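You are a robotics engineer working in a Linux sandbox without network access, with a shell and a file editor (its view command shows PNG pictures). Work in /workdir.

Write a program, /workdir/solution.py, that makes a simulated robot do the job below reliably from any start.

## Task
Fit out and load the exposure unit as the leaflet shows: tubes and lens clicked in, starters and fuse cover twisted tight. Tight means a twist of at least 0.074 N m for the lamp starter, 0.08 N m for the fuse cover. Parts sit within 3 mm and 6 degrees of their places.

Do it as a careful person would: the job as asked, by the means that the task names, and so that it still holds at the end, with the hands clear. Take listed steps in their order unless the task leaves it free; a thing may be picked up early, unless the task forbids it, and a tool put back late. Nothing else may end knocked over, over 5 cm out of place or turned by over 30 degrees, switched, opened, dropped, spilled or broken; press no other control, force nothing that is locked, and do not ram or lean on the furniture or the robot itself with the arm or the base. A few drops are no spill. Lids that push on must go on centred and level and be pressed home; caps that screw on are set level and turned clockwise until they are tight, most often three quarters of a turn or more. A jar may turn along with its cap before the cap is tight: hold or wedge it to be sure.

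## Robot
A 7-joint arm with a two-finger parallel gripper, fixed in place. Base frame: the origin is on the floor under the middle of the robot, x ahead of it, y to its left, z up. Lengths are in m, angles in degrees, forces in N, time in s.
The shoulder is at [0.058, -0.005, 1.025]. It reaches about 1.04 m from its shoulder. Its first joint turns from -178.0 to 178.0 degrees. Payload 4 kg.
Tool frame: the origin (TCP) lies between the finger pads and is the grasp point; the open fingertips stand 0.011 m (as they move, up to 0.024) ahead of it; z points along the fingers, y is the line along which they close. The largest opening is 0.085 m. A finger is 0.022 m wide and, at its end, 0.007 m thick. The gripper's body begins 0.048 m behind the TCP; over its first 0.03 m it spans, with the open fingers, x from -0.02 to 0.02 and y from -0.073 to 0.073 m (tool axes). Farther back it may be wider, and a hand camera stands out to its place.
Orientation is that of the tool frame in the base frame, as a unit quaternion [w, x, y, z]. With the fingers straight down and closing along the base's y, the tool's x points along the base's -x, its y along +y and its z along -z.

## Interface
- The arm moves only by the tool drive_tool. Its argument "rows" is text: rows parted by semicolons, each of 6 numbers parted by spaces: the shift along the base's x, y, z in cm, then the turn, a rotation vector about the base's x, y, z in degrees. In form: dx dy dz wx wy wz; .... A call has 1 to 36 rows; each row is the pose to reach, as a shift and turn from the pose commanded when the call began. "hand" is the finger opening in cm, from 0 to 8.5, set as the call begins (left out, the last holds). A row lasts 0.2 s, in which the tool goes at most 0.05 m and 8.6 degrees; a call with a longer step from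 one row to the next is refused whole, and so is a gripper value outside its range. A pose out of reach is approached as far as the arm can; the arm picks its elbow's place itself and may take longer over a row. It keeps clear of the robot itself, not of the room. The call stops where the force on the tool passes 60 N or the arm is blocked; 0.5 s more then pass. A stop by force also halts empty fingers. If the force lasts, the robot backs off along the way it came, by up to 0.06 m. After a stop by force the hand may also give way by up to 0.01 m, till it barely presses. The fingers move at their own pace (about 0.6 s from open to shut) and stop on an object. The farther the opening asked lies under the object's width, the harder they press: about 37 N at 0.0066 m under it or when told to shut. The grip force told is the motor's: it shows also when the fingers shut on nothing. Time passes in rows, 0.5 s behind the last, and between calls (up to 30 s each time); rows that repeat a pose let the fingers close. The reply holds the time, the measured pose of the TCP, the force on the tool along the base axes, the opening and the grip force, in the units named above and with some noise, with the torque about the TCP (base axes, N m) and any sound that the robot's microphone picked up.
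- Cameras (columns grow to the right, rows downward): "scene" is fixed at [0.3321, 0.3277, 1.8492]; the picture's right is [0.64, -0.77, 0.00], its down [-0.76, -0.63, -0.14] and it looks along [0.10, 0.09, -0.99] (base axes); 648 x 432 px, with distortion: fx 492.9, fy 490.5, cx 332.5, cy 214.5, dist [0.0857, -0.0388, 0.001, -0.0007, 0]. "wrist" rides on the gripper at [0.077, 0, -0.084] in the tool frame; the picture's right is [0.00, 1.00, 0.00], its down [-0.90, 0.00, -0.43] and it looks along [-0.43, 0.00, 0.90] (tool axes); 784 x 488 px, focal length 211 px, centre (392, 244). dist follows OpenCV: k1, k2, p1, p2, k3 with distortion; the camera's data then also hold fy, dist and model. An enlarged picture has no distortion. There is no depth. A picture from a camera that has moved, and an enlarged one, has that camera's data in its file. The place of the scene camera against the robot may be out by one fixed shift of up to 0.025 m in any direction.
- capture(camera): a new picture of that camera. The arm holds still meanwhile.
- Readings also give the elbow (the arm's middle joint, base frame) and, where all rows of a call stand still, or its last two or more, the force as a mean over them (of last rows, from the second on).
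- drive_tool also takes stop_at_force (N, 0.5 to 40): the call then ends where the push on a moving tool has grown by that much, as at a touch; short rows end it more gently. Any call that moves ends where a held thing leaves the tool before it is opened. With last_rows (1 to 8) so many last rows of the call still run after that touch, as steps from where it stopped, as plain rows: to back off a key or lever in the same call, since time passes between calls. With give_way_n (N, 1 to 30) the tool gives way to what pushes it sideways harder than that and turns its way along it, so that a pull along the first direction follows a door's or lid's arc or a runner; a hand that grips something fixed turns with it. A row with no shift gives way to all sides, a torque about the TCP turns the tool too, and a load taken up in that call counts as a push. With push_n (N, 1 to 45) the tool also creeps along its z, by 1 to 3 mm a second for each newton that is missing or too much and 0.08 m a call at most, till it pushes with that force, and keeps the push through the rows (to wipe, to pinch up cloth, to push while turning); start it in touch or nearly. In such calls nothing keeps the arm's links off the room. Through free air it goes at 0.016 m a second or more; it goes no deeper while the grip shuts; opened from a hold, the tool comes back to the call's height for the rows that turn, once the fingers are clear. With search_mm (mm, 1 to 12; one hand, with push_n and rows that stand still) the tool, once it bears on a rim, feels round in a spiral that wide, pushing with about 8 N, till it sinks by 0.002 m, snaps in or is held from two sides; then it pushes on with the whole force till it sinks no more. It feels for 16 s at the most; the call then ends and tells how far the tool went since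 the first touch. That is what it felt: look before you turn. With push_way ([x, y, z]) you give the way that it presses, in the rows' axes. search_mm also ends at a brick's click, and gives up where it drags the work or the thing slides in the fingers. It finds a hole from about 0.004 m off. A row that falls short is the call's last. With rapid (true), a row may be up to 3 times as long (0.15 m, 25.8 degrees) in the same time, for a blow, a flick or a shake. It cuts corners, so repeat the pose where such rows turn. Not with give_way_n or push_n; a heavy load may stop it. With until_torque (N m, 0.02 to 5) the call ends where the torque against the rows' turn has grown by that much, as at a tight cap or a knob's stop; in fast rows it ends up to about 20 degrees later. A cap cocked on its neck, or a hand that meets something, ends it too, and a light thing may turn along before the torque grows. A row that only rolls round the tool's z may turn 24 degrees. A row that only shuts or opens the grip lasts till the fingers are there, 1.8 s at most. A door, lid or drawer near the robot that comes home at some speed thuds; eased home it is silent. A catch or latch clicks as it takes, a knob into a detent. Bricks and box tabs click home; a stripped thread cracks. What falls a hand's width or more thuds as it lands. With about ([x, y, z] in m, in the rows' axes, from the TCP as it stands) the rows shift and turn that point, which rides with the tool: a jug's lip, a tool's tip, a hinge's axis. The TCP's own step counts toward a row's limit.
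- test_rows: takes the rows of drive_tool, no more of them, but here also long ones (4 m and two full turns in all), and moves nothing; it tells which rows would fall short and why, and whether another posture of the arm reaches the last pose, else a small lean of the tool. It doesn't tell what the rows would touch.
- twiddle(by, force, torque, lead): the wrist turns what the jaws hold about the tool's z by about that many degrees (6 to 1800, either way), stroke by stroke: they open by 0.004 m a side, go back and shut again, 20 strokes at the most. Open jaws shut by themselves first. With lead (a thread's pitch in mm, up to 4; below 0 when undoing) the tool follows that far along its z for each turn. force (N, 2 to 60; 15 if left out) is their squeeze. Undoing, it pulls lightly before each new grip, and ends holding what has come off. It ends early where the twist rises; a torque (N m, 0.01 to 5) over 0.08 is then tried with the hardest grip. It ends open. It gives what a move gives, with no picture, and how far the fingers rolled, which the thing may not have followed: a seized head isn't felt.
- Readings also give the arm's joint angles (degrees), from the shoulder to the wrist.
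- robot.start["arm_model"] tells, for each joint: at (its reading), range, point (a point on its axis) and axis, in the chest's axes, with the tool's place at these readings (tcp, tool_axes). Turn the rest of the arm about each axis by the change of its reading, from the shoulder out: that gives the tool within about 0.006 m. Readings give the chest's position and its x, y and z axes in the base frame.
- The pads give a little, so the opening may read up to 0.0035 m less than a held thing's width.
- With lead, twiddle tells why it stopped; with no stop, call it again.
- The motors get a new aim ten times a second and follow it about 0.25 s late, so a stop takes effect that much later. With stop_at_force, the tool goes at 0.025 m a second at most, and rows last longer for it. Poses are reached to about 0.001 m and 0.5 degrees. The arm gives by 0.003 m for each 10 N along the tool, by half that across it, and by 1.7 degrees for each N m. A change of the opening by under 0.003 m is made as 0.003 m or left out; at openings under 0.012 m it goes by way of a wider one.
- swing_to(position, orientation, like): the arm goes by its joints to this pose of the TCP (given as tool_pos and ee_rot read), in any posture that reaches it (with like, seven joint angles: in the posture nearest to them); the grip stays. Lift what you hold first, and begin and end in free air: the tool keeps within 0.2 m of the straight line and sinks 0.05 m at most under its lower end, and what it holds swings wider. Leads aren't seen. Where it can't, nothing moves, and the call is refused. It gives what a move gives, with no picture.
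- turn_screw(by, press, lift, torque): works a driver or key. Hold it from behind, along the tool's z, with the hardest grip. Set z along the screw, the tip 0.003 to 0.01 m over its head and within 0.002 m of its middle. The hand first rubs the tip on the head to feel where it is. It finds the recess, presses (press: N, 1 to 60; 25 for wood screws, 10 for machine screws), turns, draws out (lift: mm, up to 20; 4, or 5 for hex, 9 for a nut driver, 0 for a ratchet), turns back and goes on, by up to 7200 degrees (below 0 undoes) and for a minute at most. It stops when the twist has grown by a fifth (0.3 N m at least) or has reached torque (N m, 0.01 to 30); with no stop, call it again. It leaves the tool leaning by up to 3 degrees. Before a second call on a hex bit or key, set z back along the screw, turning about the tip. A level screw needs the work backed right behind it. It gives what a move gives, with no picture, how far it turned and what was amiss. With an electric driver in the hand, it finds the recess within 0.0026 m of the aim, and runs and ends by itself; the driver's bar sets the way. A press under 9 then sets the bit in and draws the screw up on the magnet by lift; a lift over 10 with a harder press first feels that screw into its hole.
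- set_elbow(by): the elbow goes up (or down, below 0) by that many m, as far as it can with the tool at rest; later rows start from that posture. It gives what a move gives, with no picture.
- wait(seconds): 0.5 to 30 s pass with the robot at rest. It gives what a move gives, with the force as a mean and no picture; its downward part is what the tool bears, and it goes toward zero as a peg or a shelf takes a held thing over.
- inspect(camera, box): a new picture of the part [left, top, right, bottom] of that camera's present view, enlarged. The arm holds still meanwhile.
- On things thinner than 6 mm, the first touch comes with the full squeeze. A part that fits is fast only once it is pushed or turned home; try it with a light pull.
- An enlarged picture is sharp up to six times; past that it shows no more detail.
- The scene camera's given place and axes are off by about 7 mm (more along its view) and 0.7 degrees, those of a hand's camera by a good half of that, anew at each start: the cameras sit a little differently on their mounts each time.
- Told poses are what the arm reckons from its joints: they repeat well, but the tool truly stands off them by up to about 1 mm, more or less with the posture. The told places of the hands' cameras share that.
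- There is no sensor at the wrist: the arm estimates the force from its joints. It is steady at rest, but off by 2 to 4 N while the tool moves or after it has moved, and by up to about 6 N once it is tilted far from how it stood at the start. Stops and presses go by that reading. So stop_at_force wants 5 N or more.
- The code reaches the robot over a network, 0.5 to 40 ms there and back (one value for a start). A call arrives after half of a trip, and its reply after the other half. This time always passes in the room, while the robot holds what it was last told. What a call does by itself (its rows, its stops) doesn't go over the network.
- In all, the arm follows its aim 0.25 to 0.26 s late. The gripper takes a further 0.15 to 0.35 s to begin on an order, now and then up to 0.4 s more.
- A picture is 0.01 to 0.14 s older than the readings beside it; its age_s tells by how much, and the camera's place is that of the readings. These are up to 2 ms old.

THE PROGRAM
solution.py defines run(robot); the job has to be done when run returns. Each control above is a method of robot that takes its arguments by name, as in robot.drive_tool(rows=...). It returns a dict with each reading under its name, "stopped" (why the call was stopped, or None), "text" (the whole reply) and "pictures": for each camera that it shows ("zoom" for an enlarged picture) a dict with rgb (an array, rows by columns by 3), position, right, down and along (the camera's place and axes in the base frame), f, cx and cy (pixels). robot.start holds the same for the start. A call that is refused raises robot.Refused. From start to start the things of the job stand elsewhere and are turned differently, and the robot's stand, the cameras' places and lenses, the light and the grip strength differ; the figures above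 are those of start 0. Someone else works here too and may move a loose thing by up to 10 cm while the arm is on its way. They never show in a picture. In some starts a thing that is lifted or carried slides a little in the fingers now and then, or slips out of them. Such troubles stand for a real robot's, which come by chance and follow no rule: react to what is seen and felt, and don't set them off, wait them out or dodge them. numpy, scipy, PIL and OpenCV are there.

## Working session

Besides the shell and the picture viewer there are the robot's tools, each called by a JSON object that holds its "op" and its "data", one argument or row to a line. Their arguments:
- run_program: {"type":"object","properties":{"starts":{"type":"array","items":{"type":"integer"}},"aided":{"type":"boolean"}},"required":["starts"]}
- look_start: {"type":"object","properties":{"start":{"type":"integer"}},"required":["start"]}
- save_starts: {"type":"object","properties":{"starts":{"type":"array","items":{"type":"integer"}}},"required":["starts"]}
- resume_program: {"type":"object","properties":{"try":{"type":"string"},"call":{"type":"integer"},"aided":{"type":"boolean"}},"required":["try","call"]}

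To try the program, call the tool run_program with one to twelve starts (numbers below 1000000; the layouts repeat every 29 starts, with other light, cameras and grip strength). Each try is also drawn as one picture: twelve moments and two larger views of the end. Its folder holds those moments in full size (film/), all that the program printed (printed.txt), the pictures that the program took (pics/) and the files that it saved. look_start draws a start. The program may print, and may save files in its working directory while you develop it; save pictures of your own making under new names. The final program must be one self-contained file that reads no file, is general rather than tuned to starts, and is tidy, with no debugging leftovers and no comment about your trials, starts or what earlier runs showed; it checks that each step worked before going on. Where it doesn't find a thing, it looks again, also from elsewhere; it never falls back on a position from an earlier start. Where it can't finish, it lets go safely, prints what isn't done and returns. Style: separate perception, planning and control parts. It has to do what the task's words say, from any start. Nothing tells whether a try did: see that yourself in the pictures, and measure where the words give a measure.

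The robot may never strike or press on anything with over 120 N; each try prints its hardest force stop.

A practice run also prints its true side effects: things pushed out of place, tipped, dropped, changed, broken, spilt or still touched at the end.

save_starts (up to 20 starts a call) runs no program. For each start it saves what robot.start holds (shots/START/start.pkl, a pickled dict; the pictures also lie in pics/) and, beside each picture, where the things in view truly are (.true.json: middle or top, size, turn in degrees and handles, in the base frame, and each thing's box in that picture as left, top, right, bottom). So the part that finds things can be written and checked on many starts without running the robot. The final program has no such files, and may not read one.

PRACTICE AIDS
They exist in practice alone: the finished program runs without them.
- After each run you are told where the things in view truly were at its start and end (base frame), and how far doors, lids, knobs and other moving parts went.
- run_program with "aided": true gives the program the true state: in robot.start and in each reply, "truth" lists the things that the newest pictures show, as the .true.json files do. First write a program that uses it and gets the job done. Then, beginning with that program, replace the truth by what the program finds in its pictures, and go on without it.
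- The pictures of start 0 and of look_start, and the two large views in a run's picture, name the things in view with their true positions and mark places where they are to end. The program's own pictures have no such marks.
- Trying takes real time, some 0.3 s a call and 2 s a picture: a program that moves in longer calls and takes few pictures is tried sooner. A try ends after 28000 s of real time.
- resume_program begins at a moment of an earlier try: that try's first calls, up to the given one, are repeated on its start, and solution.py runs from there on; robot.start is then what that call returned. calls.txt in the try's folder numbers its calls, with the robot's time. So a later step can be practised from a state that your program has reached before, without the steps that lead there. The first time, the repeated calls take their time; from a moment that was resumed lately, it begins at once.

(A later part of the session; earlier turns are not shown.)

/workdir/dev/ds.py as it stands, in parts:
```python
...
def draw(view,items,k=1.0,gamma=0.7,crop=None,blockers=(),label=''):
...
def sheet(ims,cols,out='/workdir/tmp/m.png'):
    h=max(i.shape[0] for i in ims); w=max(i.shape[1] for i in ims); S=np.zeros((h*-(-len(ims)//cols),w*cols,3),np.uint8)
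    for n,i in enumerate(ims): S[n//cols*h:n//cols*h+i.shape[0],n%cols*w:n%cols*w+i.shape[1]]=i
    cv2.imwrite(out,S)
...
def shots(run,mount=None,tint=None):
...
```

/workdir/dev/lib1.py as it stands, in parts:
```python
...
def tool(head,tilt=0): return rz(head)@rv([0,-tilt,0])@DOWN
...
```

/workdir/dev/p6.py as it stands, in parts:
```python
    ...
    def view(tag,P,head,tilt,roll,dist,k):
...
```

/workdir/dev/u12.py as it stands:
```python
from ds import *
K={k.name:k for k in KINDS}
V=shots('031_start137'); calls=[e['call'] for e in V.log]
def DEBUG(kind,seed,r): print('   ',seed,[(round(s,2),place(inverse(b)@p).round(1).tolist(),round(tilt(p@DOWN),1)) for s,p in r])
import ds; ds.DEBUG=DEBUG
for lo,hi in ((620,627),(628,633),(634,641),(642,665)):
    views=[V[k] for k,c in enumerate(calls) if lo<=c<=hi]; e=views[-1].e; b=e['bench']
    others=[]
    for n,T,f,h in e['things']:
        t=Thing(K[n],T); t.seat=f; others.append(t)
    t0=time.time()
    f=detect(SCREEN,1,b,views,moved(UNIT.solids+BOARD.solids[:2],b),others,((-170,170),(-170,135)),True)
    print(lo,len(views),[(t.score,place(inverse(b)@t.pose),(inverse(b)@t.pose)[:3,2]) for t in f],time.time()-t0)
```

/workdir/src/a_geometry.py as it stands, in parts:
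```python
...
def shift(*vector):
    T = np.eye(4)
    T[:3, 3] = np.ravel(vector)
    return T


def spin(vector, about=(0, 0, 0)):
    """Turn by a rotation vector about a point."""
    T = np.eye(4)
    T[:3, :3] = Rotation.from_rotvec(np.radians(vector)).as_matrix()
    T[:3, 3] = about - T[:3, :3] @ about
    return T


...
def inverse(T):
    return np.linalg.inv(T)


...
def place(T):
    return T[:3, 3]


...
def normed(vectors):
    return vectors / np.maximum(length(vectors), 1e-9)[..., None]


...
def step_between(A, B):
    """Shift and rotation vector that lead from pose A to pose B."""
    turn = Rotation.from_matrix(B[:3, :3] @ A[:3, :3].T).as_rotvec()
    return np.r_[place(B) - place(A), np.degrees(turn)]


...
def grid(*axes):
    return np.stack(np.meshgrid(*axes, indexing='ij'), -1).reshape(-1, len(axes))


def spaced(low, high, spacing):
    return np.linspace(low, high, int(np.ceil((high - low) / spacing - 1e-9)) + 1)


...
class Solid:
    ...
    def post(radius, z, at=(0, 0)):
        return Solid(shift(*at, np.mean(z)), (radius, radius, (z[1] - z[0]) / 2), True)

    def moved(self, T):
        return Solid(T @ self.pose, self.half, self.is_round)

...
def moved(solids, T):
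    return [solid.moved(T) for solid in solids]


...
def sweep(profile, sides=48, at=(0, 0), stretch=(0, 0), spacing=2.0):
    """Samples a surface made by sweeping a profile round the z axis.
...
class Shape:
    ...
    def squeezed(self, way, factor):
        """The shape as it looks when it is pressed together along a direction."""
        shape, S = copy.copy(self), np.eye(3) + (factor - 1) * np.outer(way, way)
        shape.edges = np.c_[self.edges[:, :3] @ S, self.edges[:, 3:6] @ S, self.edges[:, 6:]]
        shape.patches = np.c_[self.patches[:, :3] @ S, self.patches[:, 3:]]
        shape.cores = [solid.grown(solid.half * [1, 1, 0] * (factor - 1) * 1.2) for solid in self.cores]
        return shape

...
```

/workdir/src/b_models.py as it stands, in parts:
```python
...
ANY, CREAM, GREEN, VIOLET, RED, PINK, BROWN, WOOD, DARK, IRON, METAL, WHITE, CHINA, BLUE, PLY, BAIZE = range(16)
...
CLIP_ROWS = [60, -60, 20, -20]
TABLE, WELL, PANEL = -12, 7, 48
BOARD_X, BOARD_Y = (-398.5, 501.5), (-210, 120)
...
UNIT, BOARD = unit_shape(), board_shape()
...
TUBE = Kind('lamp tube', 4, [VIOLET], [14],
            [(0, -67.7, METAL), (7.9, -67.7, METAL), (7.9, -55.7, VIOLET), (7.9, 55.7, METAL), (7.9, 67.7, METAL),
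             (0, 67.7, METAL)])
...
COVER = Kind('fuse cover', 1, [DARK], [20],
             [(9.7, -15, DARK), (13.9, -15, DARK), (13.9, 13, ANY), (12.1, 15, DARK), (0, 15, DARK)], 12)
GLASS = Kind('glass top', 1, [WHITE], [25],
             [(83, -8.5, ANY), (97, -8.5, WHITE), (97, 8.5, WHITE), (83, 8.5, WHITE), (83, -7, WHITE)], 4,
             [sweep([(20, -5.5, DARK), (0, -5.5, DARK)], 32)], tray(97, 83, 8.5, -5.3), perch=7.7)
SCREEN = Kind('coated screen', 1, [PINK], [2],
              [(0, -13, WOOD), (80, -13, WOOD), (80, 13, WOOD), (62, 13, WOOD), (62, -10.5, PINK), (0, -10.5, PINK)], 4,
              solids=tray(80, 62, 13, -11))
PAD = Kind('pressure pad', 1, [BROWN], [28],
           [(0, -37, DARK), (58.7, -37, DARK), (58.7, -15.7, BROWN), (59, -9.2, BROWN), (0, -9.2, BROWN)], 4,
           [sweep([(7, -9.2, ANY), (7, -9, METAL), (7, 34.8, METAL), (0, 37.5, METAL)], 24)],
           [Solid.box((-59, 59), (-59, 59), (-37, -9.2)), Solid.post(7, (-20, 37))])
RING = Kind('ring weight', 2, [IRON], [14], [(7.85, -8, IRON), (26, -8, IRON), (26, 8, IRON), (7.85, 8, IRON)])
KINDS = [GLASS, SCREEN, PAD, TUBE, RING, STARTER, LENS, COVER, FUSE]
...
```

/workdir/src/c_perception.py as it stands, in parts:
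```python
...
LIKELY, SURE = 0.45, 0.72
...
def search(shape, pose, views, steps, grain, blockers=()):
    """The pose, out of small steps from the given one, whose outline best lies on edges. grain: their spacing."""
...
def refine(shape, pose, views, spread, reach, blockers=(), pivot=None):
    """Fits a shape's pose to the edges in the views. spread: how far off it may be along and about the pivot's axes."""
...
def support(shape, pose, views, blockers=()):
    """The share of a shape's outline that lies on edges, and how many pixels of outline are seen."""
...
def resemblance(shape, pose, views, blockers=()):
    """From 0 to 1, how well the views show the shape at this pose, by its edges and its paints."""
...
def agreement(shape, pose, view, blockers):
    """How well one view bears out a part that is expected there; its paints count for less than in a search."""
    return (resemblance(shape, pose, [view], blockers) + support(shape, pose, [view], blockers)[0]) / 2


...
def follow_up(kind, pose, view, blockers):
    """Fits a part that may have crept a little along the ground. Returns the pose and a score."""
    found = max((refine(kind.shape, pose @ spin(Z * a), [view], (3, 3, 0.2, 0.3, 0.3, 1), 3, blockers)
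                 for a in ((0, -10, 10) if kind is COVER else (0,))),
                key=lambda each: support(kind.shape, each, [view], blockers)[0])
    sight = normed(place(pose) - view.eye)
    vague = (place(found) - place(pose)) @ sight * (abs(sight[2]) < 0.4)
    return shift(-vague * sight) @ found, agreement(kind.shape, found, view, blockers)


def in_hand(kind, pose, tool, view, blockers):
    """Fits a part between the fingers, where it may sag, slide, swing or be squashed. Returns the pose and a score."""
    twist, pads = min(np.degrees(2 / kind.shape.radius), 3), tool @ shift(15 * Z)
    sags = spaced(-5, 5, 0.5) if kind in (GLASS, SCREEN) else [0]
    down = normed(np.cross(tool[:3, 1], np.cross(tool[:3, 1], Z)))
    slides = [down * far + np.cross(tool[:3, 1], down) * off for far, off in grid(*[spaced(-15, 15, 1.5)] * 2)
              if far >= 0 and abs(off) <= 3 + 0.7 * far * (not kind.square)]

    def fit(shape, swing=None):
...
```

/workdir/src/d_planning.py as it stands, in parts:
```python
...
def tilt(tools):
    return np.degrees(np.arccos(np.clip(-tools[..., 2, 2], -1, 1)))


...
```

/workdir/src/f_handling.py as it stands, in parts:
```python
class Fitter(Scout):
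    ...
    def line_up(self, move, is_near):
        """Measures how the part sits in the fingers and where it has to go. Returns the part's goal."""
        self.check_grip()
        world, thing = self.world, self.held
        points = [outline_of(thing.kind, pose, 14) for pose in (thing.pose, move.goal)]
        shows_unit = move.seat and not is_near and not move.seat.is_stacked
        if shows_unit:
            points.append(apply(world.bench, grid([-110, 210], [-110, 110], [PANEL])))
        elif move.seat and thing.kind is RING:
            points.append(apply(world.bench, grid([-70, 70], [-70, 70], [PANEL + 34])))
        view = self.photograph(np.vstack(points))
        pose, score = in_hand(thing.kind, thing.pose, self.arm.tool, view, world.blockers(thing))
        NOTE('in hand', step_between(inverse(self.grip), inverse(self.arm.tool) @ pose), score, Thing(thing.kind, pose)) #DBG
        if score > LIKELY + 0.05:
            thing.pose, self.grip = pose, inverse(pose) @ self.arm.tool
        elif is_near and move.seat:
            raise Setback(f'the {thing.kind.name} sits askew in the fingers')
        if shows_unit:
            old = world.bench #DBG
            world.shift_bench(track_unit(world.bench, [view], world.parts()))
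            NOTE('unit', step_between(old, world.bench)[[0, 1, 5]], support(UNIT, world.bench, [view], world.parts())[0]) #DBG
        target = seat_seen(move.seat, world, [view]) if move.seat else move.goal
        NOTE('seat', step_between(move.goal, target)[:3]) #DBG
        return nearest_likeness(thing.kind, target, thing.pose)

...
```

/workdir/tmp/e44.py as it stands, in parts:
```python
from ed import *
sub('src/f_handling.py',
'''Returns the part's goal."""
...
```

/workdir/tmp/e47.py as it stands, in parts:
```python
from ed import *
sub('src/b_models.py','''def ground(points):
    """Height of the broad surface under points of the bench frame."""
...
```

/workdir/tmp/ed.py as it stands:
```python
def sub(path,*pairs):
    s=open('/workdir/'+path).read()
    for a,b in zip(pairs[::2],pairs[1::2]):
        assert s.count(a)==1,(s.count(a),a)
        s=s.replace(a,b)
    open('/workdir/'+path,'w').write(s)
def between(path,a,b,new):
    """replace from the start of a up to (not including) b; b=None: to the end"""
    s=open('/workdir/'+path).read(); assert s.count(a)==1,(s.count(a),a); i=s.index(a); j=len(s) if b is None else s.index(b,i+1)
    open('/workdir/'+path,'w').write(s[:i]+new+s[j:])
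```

View /workdir/tmp/m.png

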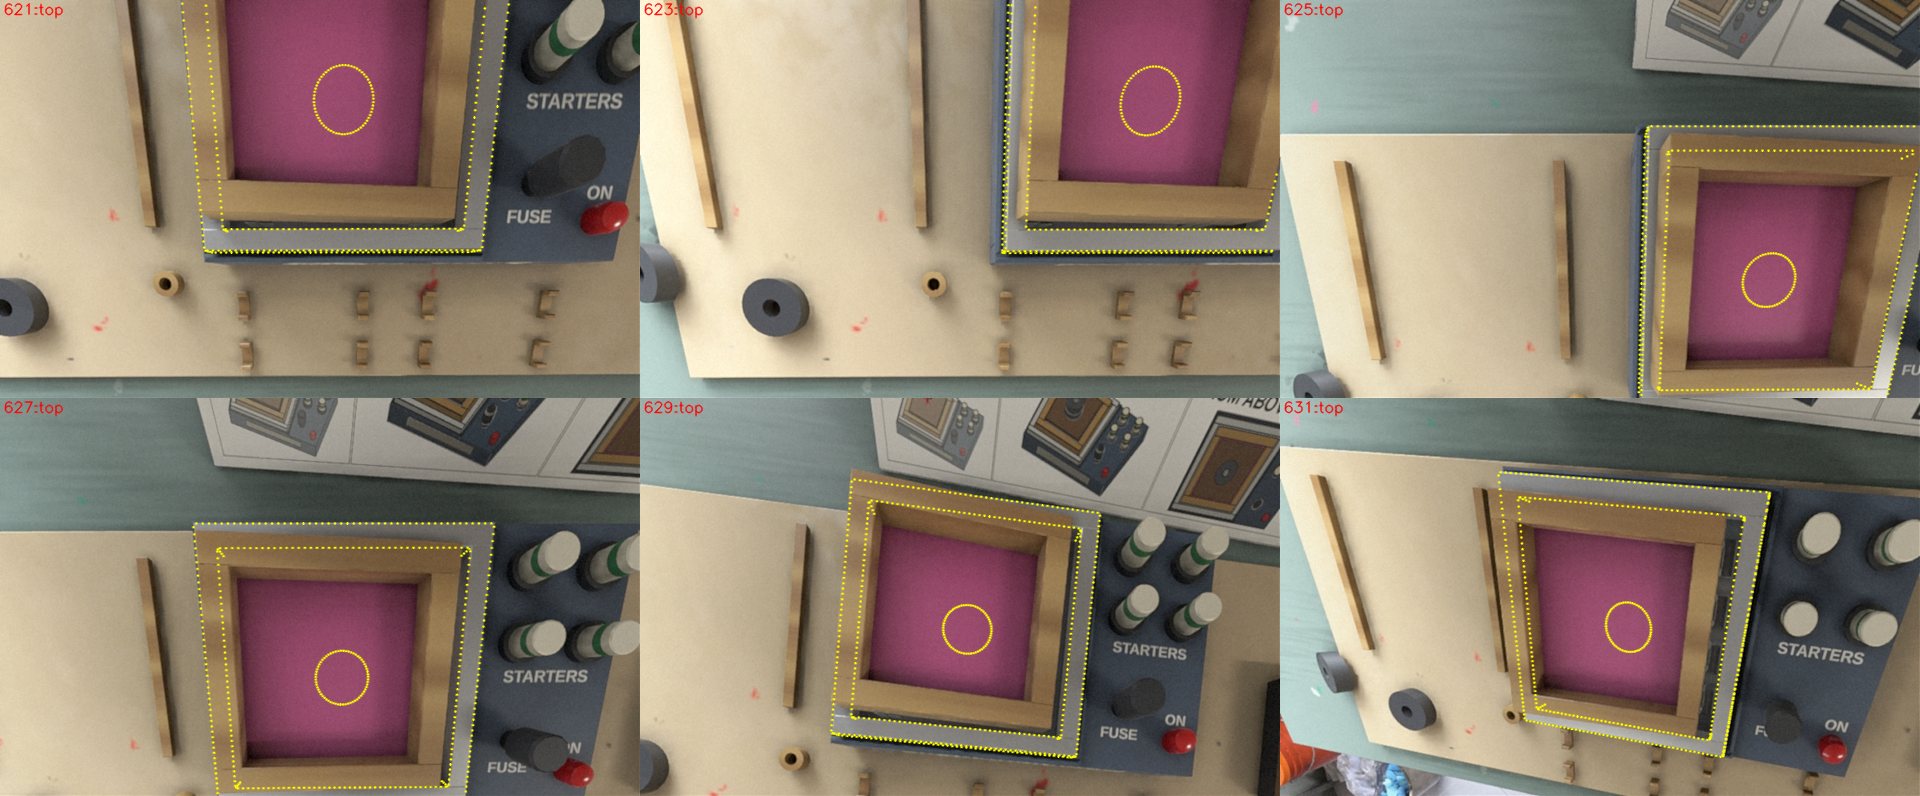

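```bash
cd /workdir/tmp; cat > e48.py <<'E'
from ed import *
between('src/c_perception.py','def pin_down(','    score, level = resemblance(','''def rivals(kind, pose, views, blockers):
    """Other poses near a fitted one at which a part's outline may lie on edges as well."""
    if kind.square and resemblance(kind.shape, pose, views, blockers) < SURE:
        steps = grid(*[spaced(-2, 2, 1)] * 3, *[spaced(-1.5, 1.5, 0.75)] * 2, [-0.6, 0, 0.6])
        for grain in (4, 2):
            pose = search(kind.shape, pose, views, steps * grain, grain, blockers)
        return [pose]
    return [pose @ T for T in {COVER: [spin(Z * 15)], TUBE: [shift(Z * a) for a in (-4, 4, -12, 12)]}.get(kind, [])]


def pin_down(kind, bench, pose, views, blockers, spread=4.0):
    """Fits a part from a rough pose. Returns the pose and its resemblance."""
    twist = np.degrees(spread / kind.shape.radius)
    pose = refine(kind.shape, pose, views, [spread] * 3 + [twist] * 3, spread, blockers)
    others = rivals(kind, pose, views, blockers)
    if others:
        pose = max((refine(kind.shape, each, views, (2, 2, 2, 5, 5, 10), 1.5, blockers) for each in [pose] + others),
                   key=lambda each: resemblance(kind.shape, each, views, blockers))
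''')
E
python e48.py; cd ../dev; export OMP_NUM_THREADS=1 OPENBLAS_NUM_THREADS=1; python u12.py
```

```text
    [-10.     2.    53.13] [(np.float64(0.48), [-5.5, -2.5, 64.1], np.float64(0.0)), (np.float64(0.48), [-14.5, -2.5, 79.2], np.float64(11.0)), (np.float64(0.48), [-17.4, 6.5, 71.1], np.float64(5.0))]
    [-10.     2.    53.13] [(np.float64(0.89), [-10.0, 1.8, 71.2], np.float64(4.7)), (np.float64(0.89), [-10.0, 1.8, 71.2], np.float64(4.7)), (np.float64(0.89), [-10.0, 1.8, 71.2], np.float64(4.7))]
620 4 [(np.float64(0.8942553537803263), array([-10.03,   1.78,  71.2 ]), array([ 0.08, -0.  ,  1.  ]))] 2.760544776916504
    [-14.     6.    53.13] [(np.float64(0.52), [-6.6, 1.5, 64.1], np.float64(0.0)), (np.float64(0.5), [-6.6, 1.5, 79.2], np.float64(11.0)), (np.float64(0.5), [-6.6, 1.5, 71.1], np.float64(5.0))]
    [-14.     6.    53.13] [(np.float64(0.89), [-9.8, 1.7, 71.1], np.float64(5.2)), (np.float64(0.9), [-9.8, 1.7, 71.1], np.float64(5.3)), (np.float64(0.9), [-9.8, 1.7, 71.1], np.float64(5.3))]
628 3 [(np.float64(0.8962456563032197), array([-9.76,  1.74, 71.11]), array([ 0.09, -0.  ,  1.  ]))] 2.1126530170440674
    [-14.     2.    53.13] [(np.float64(0.49), [-15.5, 9.4, 71.1], np.float64(5.0)), (np.float64(0.48), [-3.6, 6.5, 71.1], np.float64(5.0)), (np.float64(0.48), [-15.5, 3.5, 79.2], np.float64(11.0))]
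    [-14.     2.    53.13] [(np.float64(0.9), [-9.9, 1.8, 71.1], np.float64(5.1)), (np.float64(0.9), [-9.9, 1.8, 71.1], np.float64(5.1)), (np.float64(0.9), [-9.9, 1.8, 71.1], np.float64(5.1))]
634 4 [(np.float64(0.9027354920317618), array([-9.89,  1.84, 71.11]), array([ 0.09, -0.  ,  1.  ]))] 2.6953113079071045
    [-14.     2.    53.13] [(np.float64(0.45), [-15.5, 9.4, 71.1], np.float64(5.0)), (np.float64(0.44), [-3.6, -2.5, 71.1], np.float64(5.0)), (np.float64(0.42), [-12.5, 0.5, 79.2], np.float64(11.0))]
    [-14.     2.    53.13] [(np.float64(0.88), [-10.0, 1.8, 70.9], np.float64(5.0)), (np.float64(0.88), [-10.0, 1.8, 71.0], np.float64(5.0)), (np.float64(0.88), [-10.0, 1.8, 71.0], np.float64(5.0))]
642 12 [(np.float64(0.879081274208035), array([-10.02,   1.81,  70.95]), array([ 0.09, -0.  ,  1.  ]))] 2.49163818359375
```

```bash
cd /workdir/dev; cat > u13.py <<'E'
from ds import *
K={k.name:k for k in KINDS}
for d in sorted(glob.glob('/workdir/runs/03[01]_start*')+glob.glob('/workdir/runs/028_start*'))[int(sys.argv[1])::2]:
    V=shots(os.path.basename(d))
    ks=[k for k,e in enumerate(V.log) if any(h and n=='pressure pad' for n,T,f,h in e['things'])]
    if not ks: continue
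    v=V[ks[0]]; e=v.e; pose=[T for n,T,f,h in e['things'] if h][0]; tool=e['tool']
    bl=moved(UNIT.solids,e['bench'])+[s for n,T,f,h in e['things'] if not h for s in moved(K[n].shape.solids,T)]
    best=[]
    for f in spaced(0.74,1,0.01):
        sh=PAD.shape.squeezed(tool[:3,1]@pose[:3,:3],f)
        p=refine(sh,pose,[v],(0.2,0.2,0.1,0.02,0.02,2),1.0,bl,tool@shift(15*Z))
        best.append((support(sh,p,[v],bl)[0],f))
    best=np.array(best); w=np.maximum(best[:,0]-best[:,0].max()+0.03,0)
    print(os.path.basename(d),round(e['opening'],1),round(e['opening']/14,3),round((w@best[:,1])/w.sum(),3),best[:,0].max().round(2),round(tilt(tool)))
E
export OMP_NUM_THREADS=1 OPENBLAS_NUM_THREADS=1; python u13.py 0 > ../tmp/o0 2>&1 & sleep 2; python u13.py 1 > ../tmp/o1 2>&1; wait; cat ../tmp/o0 ../tmp/o1 | sort -k2 -n
```

```text
028_start117 11.5 0.821 0.824 0.62 8
028_start121 11.5 0.821 0.83 0.89 8
028_start128 11.5 0.821 0.84 0.95 31
028_start131 11.5 0.821 0.82 0.53 0
030_start124 11.5 0.821 0.833 0.79 0
030_start126 11.5 0.821 0.83 0.87 8
030_start130 11.5 0.821 0.84 0.79 0
030_start145 11.5 0.821 0.84 0.85 16
031_start136 11.5 0.821 0.84 0.79 0
031_start142 11.5 0.821 0.83 0.74 0
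031_start144 11.5 0.821 0.847 0.74 0
028_start116 11.6 0.829 0.83 0.87 16
028_start133 11.6 0.829 0.83 0.82 8
030_start123 11.6 0.829 0.83 0.93 8
030_start125 11.6 0.829 0.84 0.81 0
030_start127 11.6 0.829 0.83 0.79 0
030_start158 11.6 0.829 0.82 0.65 8
031_start137 11.6 0.829 0.81 0.52 0
031_start138 11.6 0.829 0.83 0.84 0
031_start140 11.6 0.829 0.84 0.78 0
031_start143 11.6 0.829 0.838 0.75 0
031_start164 11.6 0.829 0.834 0.73 0
028_start118 11.7 0.836 0.828 0.75 0
028_start119 11.7 0.836 0.83 0.86 0
030_start132 11.7 0.836 0.83 0.93 8
030_start134 11.7 0.836 0.84 0.77 16
028_start122 11.8 0.843 0.83 0.97 24
031_start139 12.0 0.857 0.853 0.73 0
030_start120 12.1 0.864 0.9 0.85 16
```

```bash
cd /workdir/tmp; cat > e49.py <<'E'
from ed import *
between('src/c_perception.py','def in_hand(','    sight = normed(place(pose) - view.eye)\n    vague = np.clip','''def in_hand(kind, pose, tool, opening, view, blockers):
    """Fits a part between the fingers, where it may sag, slide or swing. Returns the pose and a score.

    The pad looks squashed in the grip, and turns about its pin instead of swinging.
    """
    shape, hinge = kind.shape, tool[:3, 1]
    if kind is PAD:
        shape, hinge = shape.squeezed(tool[:3, 1] @ pose[:3, :3], opening / (2 * PIN)), pose[:3, 2]
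    twist, pads = min(np.degrees(2 / shape.radius), 3), tool @ shift(15 * Z)
    sags = spaced(-5, 5, 0.5) if kind in (GLASS, SCREEN) else [0]
    down = normed(np.cross(tool[:3, 1], np.cross(tool[:3, 1], Z)))
    slides = [down * far + np.cross(tool[:3, 1], down) * off for far, off in grid(*[spaced(-15, 15, 1.5)] * 2)
              if far >= 0 and abs(off) <= 3 + 0.7 * far * (not kind.square)]

    def fit(swing=None):
        has_slid, start = swing is not None, spin(hinge * (swing or 0), place(pads)) @ pose
        steps = [step_between(start, spin(tool[:3, 0] * sag, place(pads)) @ start) for sag in sags]
        steps = np.array([step + np.r_[slide, 0, 0, 0] for step in steps for slide in slides] if has_slid else steps)
        play = 2 if has_slid else 0.1 if kind.square else 1
        sway = twist if kind in (TUBE, GLASS, SCREEN) else 0.02 if kind is PAD else 1 if has_slid else 0.4
        found = refine(shape, search(shape, start, [view], steps, 1.5, blockers), [view],
                       (play, min(play, 0.7), play, sway / 2, 2 * sway, twist), 2.5, blockers, pads)
        return agreement(shape, found, view, blockers) - (0.1 if kind.square else 0.06) * has_slid, found

    fits = [fit()]
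    for swing in np.array([0, 1, -1, 2, -2, 3, -3, 4, -4]) * 3 * twist:
        if max(each[0] for each in fits) < SURE + 0.04:
            fits.append(fit(swing))
    score, found = max(fits, key=lambda each: each[0])
''')
sub('src/b_models.py','TABLE, WELL, PANEL = -12, 7, 48','TABLE, WELL, PANEL, PIN = -12, 7, 48, 7',
'''[sweep([(7, -9.2, ANY), (7, -9, METAL), (7, 34.8, METAL), (0, 37.5, METAL)], 24)],''','''[sweep([(PIN, -9.2, ANY), (PIN, -9, METAL), (PIN, 34.8, METAL), (0, 37.5, METAL)], 24)],''',
'Solid.post(7, (-20, 37))','Solid.post(PIN, (-20, 37))')
sub('src/f_handling.py','in_hand(thing.kind, thing.pose, self.arm.tool, view,','in_hand(thing.kind, thing.pose, self.arm.tool, self.arm.opening, view,')
E
python e49.py; cd ../dev; cat > u13.py <<'E'
from ds import *
K={k.name:k for k in KINDS}
for d in sorted(glob.glob('/workdir/runs/03[01]_start*')+glob.glob('/workdir/runs/028_start*'))[int(sys.argv[1])::2]:
    V=shots(os.path.basename(d)); grip=None; last=-5
    for k,e in enumerate(V.log):
        if not any(h and n=='pressure pad' for n,T,f,h in e['things']): continue
        v=V[k]; tool=e['tool']
        if k!=last+1: grip=grip0=e['grip']
        last=k; pose=tool@inverse(grip)
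        bl=moved(UNIT.solids,e['bench'])+[s for n,T,f,h in e['things'] if not h for s in moved(K[n].shape.solids,T)]
        p,s=in_hand(PAD,pose,tool,e['opening'],v,bl)
        if s>0.5: grip=inverse(p)@tool
        print(os.path.basename(d)[4:],e['call'],step_between(tool@inverse(grip0),p)[[0,1,2,5]],round(s,2))
E
export OMP_NUM_THREADS=1 OPENBLAS_NUM_THREADS=1; python u13.py 0 > ../tmp/o0 2>&1 & sleep 2; python u13.py 1 > ../tmp/o1 2>&1; wait; cat ../tmp/o0 ../tmp/o1 | sort -k1,1 -k2n | sed -E 's/ +/ /g'
```

```text
start116 662 [0.07 0.08 0. 0.33] 0.75
start116 664 [0.12 0.12 0. 0.47] 0.72
start117 571 [-0.6 -0.33 0.37 0.16] 0.77
start117 573 [-0.67 -0.44 0.4 0.1 ] 0.72
start118 589 [-0.05 0.14 -0.02 -0.2 ] 0.61
start118 591 [-0.11 0.3 -0.01 -0.17] 0.64
start119 557 [-0.05 0.12 -0.08 -0.49] 0.79
start119 559 [ 0.13 0.04 -0.16 -0.29] 0.69
start120 538 [-0.57 0.37 0.67 0.27] 0.82
start120 540 [-0.54 0.41 0.66 0.24] 0.65
start121 575 [-0.2 -0.22 0.02 0.28] 0.86
start121 577 [-0.27 -0.28 0.03 0.18] 0.78
start122 590 [ 0.48 0.25 -2.37 -0.18] 0.7
start122 592 [ 0.45 0.26 -2.37 0.21] 0.72
start123 480 [-0. 0.22 0.02 0.03] 0.87
start123 482 [ 0.05 0.38 0.04 -0.06] 0.85
start124 634 [-0.07 0.16 0.01 0.61] 0.66
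start124 636 [-0.1 0.14 -0.03 0.48] 0.64
start125 529 [-0.25 0.22 1.25 -0.26] 0.7
start125 531 [-0.39 0.13 1.25 -0.36] 0.76
start126 555 [ 0.08 -0.18 0.02 0.62] 0.75
start126 557 [ 0.1 -0.25 0.03 0.36] 0.69
start127 584 [ 0.06 -0.18 -0.03 -0.05] 0.77
start127 586 [ 0.11 -0.34 -0.04 0.06] 0.76
start127 609 [-1.71 1.39 1.69 -0.86] 0.37
start127 611 [-1.9 -1.95 1.12 -0.89] 0.35
start127 613 [-1.91 -1.86 1.3 -0.93] 0.36
start127 681 [ 0.14 -0.46 -0.29 -0.09] 0.76
start127 683 [ 0.38 0.02 -0.25 0.03] 0.71
start127 685 [ 0.3 0.01 -0.23 0.06] 0.7
start128 507 [0.82 0.95 3.28 0.2 ] 0.72
start128 509 [0.71 0.97 3.3 0.18] 0.64
start130 598 [-0.25 0.27 2.07 0.16] 0.59
start130 600 [-0.09 0.21 2.01 0.29] 0.69
start131 566 [-0.57 0.2 -2.49 4.08] 0.55
start131 568 [-0.58 0.3 -2.51 3.31] 0.58
start132 499 [ 0.23 0.27 -0.03 0.69] 0.75
start132 501 [ 0.29 0.41 -0.02 0.37] 0.87
start133 582 [ 0.36 -0.04 0.88 -0.07] 0.76
start133 584 [ 0.55 -0.03 0.87 -0.12] 0.81
start134 582 [-0.5 -0.55 0.72 0.09] 0.7
start134 584 [-0.49 -0.63 0.7 -0.04] 0.73
start136 534 [0.15 0.24 2.5 0.01] 0.61
start136 536 [ 0.11 0.16 2.52 -0.01] 0.67
start137 539 [-0.18 -0.02 -3.15 -2.74] 0.57
start137 541 [-0.12 0.2 -3.12 -2.29] 0.66
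start137 543 [-0.08 -0.39 -3.12 -2.13] 0.64
start137 545 [-0.1 -0.37 -3.11 -2.45] 0.62
start137 568 [ 0.05 -0.03 -0.07 0.21] 0.71
start137 570 [ 0.02 0.1 -0.03 0.08] 0.6
start137 593 [-0.06 0.93 -4.03 2.48] 0.49
start137 595 [-0.02 1.02 -4.32 2.66] 0.48
start137 597 [-0.26 0.5 -3.91 2.44] 0.46
start137 599 [-0.26 0.19 -3.98 2.59] 0.44
start138 575 [ 0.05 -0.12 -0.07 0.04] 0.81
start138 577 [ 0.1 -0.11 -0.05 -0.15] 0.78
start139 626 [ 0.01 -0.06 0.05 0.26] 0.71
start139 628 [ 0.04 -0.06 0.04 0.31] 0.6
start140 543 [ 0.04 -0.28 1.96 0.26] 0.61
start140 545 [-0.35 -0.63 -2.35 2.26] 0.53
start142 560 [-0.11 0.14 0.03 -0.39] 0.58
start142 562 [-0.14 0.16 0.05 -0.31] 0.64
start143 514 [-0. -0.06 -0. -0.15] 0.72
start143 516 [ 0.1 0.01 -0.05 -0.14] 0.75
start144 538 [-0.17 -0.42 2.13 -0.42] 0.61
start144 540 [-0.27 -0.42 2.17 -0.47] 0.66
start145 574 [ 0.55 0.13 2.58 -0.22] 0.67
start145 576 [ 1.26 1.31 2.93 -0.98] 0.64
start158 592 [-0.22 -0.27 -2.71 4.95] 0.64
start158 594 [-0.22 -0.15 -2.68 4.18] 0.78
start164 566 [-0.03 0.05 0.03 0.42] 0.72
start164 568 [-0.06 0.09 0.04 0.28] 0.69
```

```bash
cd /workdir/dev; cat > u10.py <<'E'
from ds import *
K={k.name:k for k in KINDS}; ims=[]
for run,cs in (('030_start127',(586,609)),('028_start131',(566,)),('031_start140',(545,))):
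    V=shots(run); calls=[e['call'] for e in V.log]
    for c in cs:
        v=V[calls.index(c)]; e=v.e
        pose=[T for n,T,f,h in e['things'] if h][0]; tool=e['tool']
        bl=moved(UNIT.solids,e['bench'])+[s for n,T,f,h in e['things'] if not h for s in moved(K[n].shape.solids,T)]
        p,s=in_hand(PAD,pose,tool,e['opening'],v,bl)
        sh=PAD.shape.squeezed(tool[:3,1]@pose[:3,:3],e['opening']/14)
        ims.append(draw(v,[(sh,p)],1.6,0.6,label=str(c))[:700,200:1060])
sheet(ims,2)
E
OMP_NUM_THREADS=1 python u10.py; N=1 ./L 030_start127 575 700 | cut -c1-170 | grep -v "^#[0-9]* <"
```

```text
#577 * examined <pad [424.1 -141.7 37.] ax 0.1/0.1 s0.80 > <pad [424.3 -141.3 37.] ax 0.1/0.1 s0.80 > <pad [424.3 -141.3 37.] ax 0.1/0.1 s0.83 > 0.93
#577 * move pressure pad cost 0.0 tilt 0->0 goal [0. -0. 91.] seat grip [0. 0. 28.5] q7 -42->-85
#579 * stand-off [0.02 -0.23 0.25 0.07 0.14 -0.02] 0.88
#584 * in hand [0.14 -0.04 0.1 0. 0. -0.19] 0.73 <pad [-0.4 -0.4 153.6] ax 0.3/0.1 s1.00 >
#584 * seat [0. 0. 0.]
#586 * in hand [0.11 0.28 1.29 -0. -0. 0.08] 0.66 <pad [-0.3 -0.3 127.4] ax 0.4/-0.0 s1.00 >
#586 * seat [0. 0. 0.]
#589 * felt -0.61 [-0.11 0.13 -0.61 0.28 0.24 -0.04]
#592 * confirm <pad [-0.6 0.3 91.8] ax 0.1/0.0 s0.86 > 0.31
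#596 * unit checked [2.98 -2.67 0.09] 0.70 1
#596 * stack <top [1.7 -0.7 56.6] ax 0.1/-0.1 s0.68 > 0.66
#596 * stack <screen [-2.3 -0.8 64.5] ax 0.1/0.2 s0.84 > 1.15
#596 * stack <pad [0.5 -0.8 91.8] ax 0.1/0.0 s0.62 > 0.46
#596 * SEAT coated screen 12
#602 * examined <pad [0.5 -0.8 91.8] ax 0.1/0.0 s0.83 > <pad [1.2 0.2 90.8] ax 3.0/0.0 s0.56 > 0.58
#602 * move pressure pad cost 0.0 tilt 2->0 goal [368. -100. 37.] stage grip [0. 0. 28.5] q7 -81->-48
#604 * stand-off [-0.21 -0.12 0.06 0.22 0.01 0.15] 0.52
#609 * in hand [-4.34 0.37 -2.46 0.02 -7.64 0.23] 0.63 <pad [363.9 -100. 78.6] ax 7.2/-0.4 s1.00 >
#609 * seat [0. 0. 0.]
#611 * in hand [-0.16 0. -0.02 -0. -0.01 -0.02] 0.66 <pad [367.6 -100.2 75.4] ax 0.4/0.1 s1.00 >
#611 * seat [0. 0. 0.]
#613 * in hand [0.01 -0.02 -0. -0. -0. 0.1] 0.68 <pad [368.3 -100.1 50.6] ax 0.5/0.0 s1.00 >
#613 * seat [0. 0. 0.]
#624 * examined <screen [-2.3 -0.8 64.5] ax 0.1/0.2 s0.88 > <screen [-2.6 -0.4 64.] ax 0.5/0.2 s0.84 > 0.93
#624 * move coated screen cost 2.9 tilt 0->0 goal [0. 0. 64.] seat grip [0. 71. 26.9] q7 95->-85
#626 * stand-off [0.43 -0.03 0.41 0.13 -0.48 0.04] 0.81
#631 * in hand [0.19 0.08 -0.11 -0.08 0.66 -0.01] 0.76 <screen [0.7 0. 117.2] ax 0.7/0.1 s1.00 >
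#631 * seat [0. 0. 0.]
#633 * in hand [-0.08 0.06 0.07 0.06 -0.2 0.05] 0.82 <screen [0.3 -0.5 92.3] ax 0.3/0.2 s1.00 >
#633 * seat [0. 0. 0.]
#636 * felt 0.34 [0.61 -0.22 0.34 -0.04 0.29 0.08]
#639 * confirm <screen [0.2 -0. 64.2] ax 0.1/0.1 s0.86 > 0.12
#643 * unit checked [-1.41 1.35 0.02] 0.81 1
#643 * stack <top [-0.1 -0.6 56.7] ax 0.1/-0.1 s0.95 > 0.20
#643 * stack <screen [2.5 -0.3 64.2] ax 0.1/0.0 s0.94 > 1.21
#643 * SEAT coated screen 12
#649 * examined <screen [2.5 -0.3 64.2] ax 0.1/0.0 s0.84 > <screen [2.3 -0.2 64.1] ax 0.1/-0.0 s0.89 > 0.94
#649 * move coated screen cost 3.2 tilt 0->0 goal [-0. 0. 64.] seat grip [-0. 71. 26.9] q7 -2->-85
#651 * stand-off [0.26 -0.05 0.45 0.02 -0.01 0.05] 0.77
#656 * in hand [0.23 0.17 -0.2 -0.16 0.08 -0.14] 0.82 <screen [0.1 -0.7 116.6] ax 0.2/0.3 s1.00 >
#656 * seat [0. 0. 0.]
#658 * in hand [0.05 0.07 0.06 0.05 0.04 -0.03] 0.78 <screen [-0.3 -0. 91.5] ax 0.2/-0.1 s1.00 >
#658 * seat [0. 0. 0.]
#661 * felt 0.41 [-0.18 -0.04 0.41 -0.02 -0.09 -0.15]
#664 * confirm <screen [-0.5 -0.3 64.4] ax 0.1/-0.3 s0.79 > 0.29
#668 * unit checked [-0.05 0.05 -0.01] 0.69 1
#668 * stack <top [-0.2 -0.6 56.7] ax 0.1/-0.1 s0.98 > 0.23
#668 * stack <screen [-0.4 -0.7 64.4] ax 0.1/-0.3 s0.94 > 0.40
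#668 * SEAT pressure pad 13
#674 * examined <pad [369.5 -99.6 39.1] ax 0.4/-0.0 s0.56 > <pad [369.5 -102.7 37.] ax 0.1/-1.5 s0.86 > <pad [369.5 -102.7 37.] ax 0.1/-1.5 s0.89 > 0.92
#674 * move pressure pad cost 0.0 tilt 0->0 goal [0. -0. 91.] seat grip [0. 0. 28.5] q7 40->-85
#676 * stand-off [0.33 0.04 0.32 -0.12 0.24 0.01] 0.94
#681 * in hand [-0.34 0.27 7.95 -0. -0. 0.07] 0.70 <pad [-0.8 -0.2 144.8] ax 0.2/0.1 s1.00 >
#681 * seat [0. 0. 0.]
#683 * in hand [-0.15 -0.09 0.01 0. -0.02 -0.04] 0.74 <pad [0.2 -0.6 153.] ax 0.1/0.0 s1.00 >
#683 * seat [0. 0. 0.]
#685 * in hand [-0.04 -0.05 -0.03 0. -0.01 -0.04] 0.69 <pad [0.2 -0.1 128.6] ax 0.1/0.1 s1.00 >
#685 * seat [0. 0. 0.]
#687 * felt -7.04 [-0.04 0.43 -7.04 -0.03 0.09 0.06]
#690 * confirm <pad [-0.4 0.5 91.8] ax 0.2/0.1 s0.82 > 0.33
#695 * unit checked [0.01 0.25 -0.04] 0.76 1
#695 * stack <top [-0.1 -0.8 56.7] ax 0.1/-0.1 s0.99 > 0.28
#695 * stack <screen [-0.4 -1.1 64.4] ax 0.1/-0.2 s0.96 > 0.54
#695 * stack <pad [-0.6 0.2 91.8] ax 0.2/0.1 s0.89 > 0.28
#695 * SEAT ring weight 14
```

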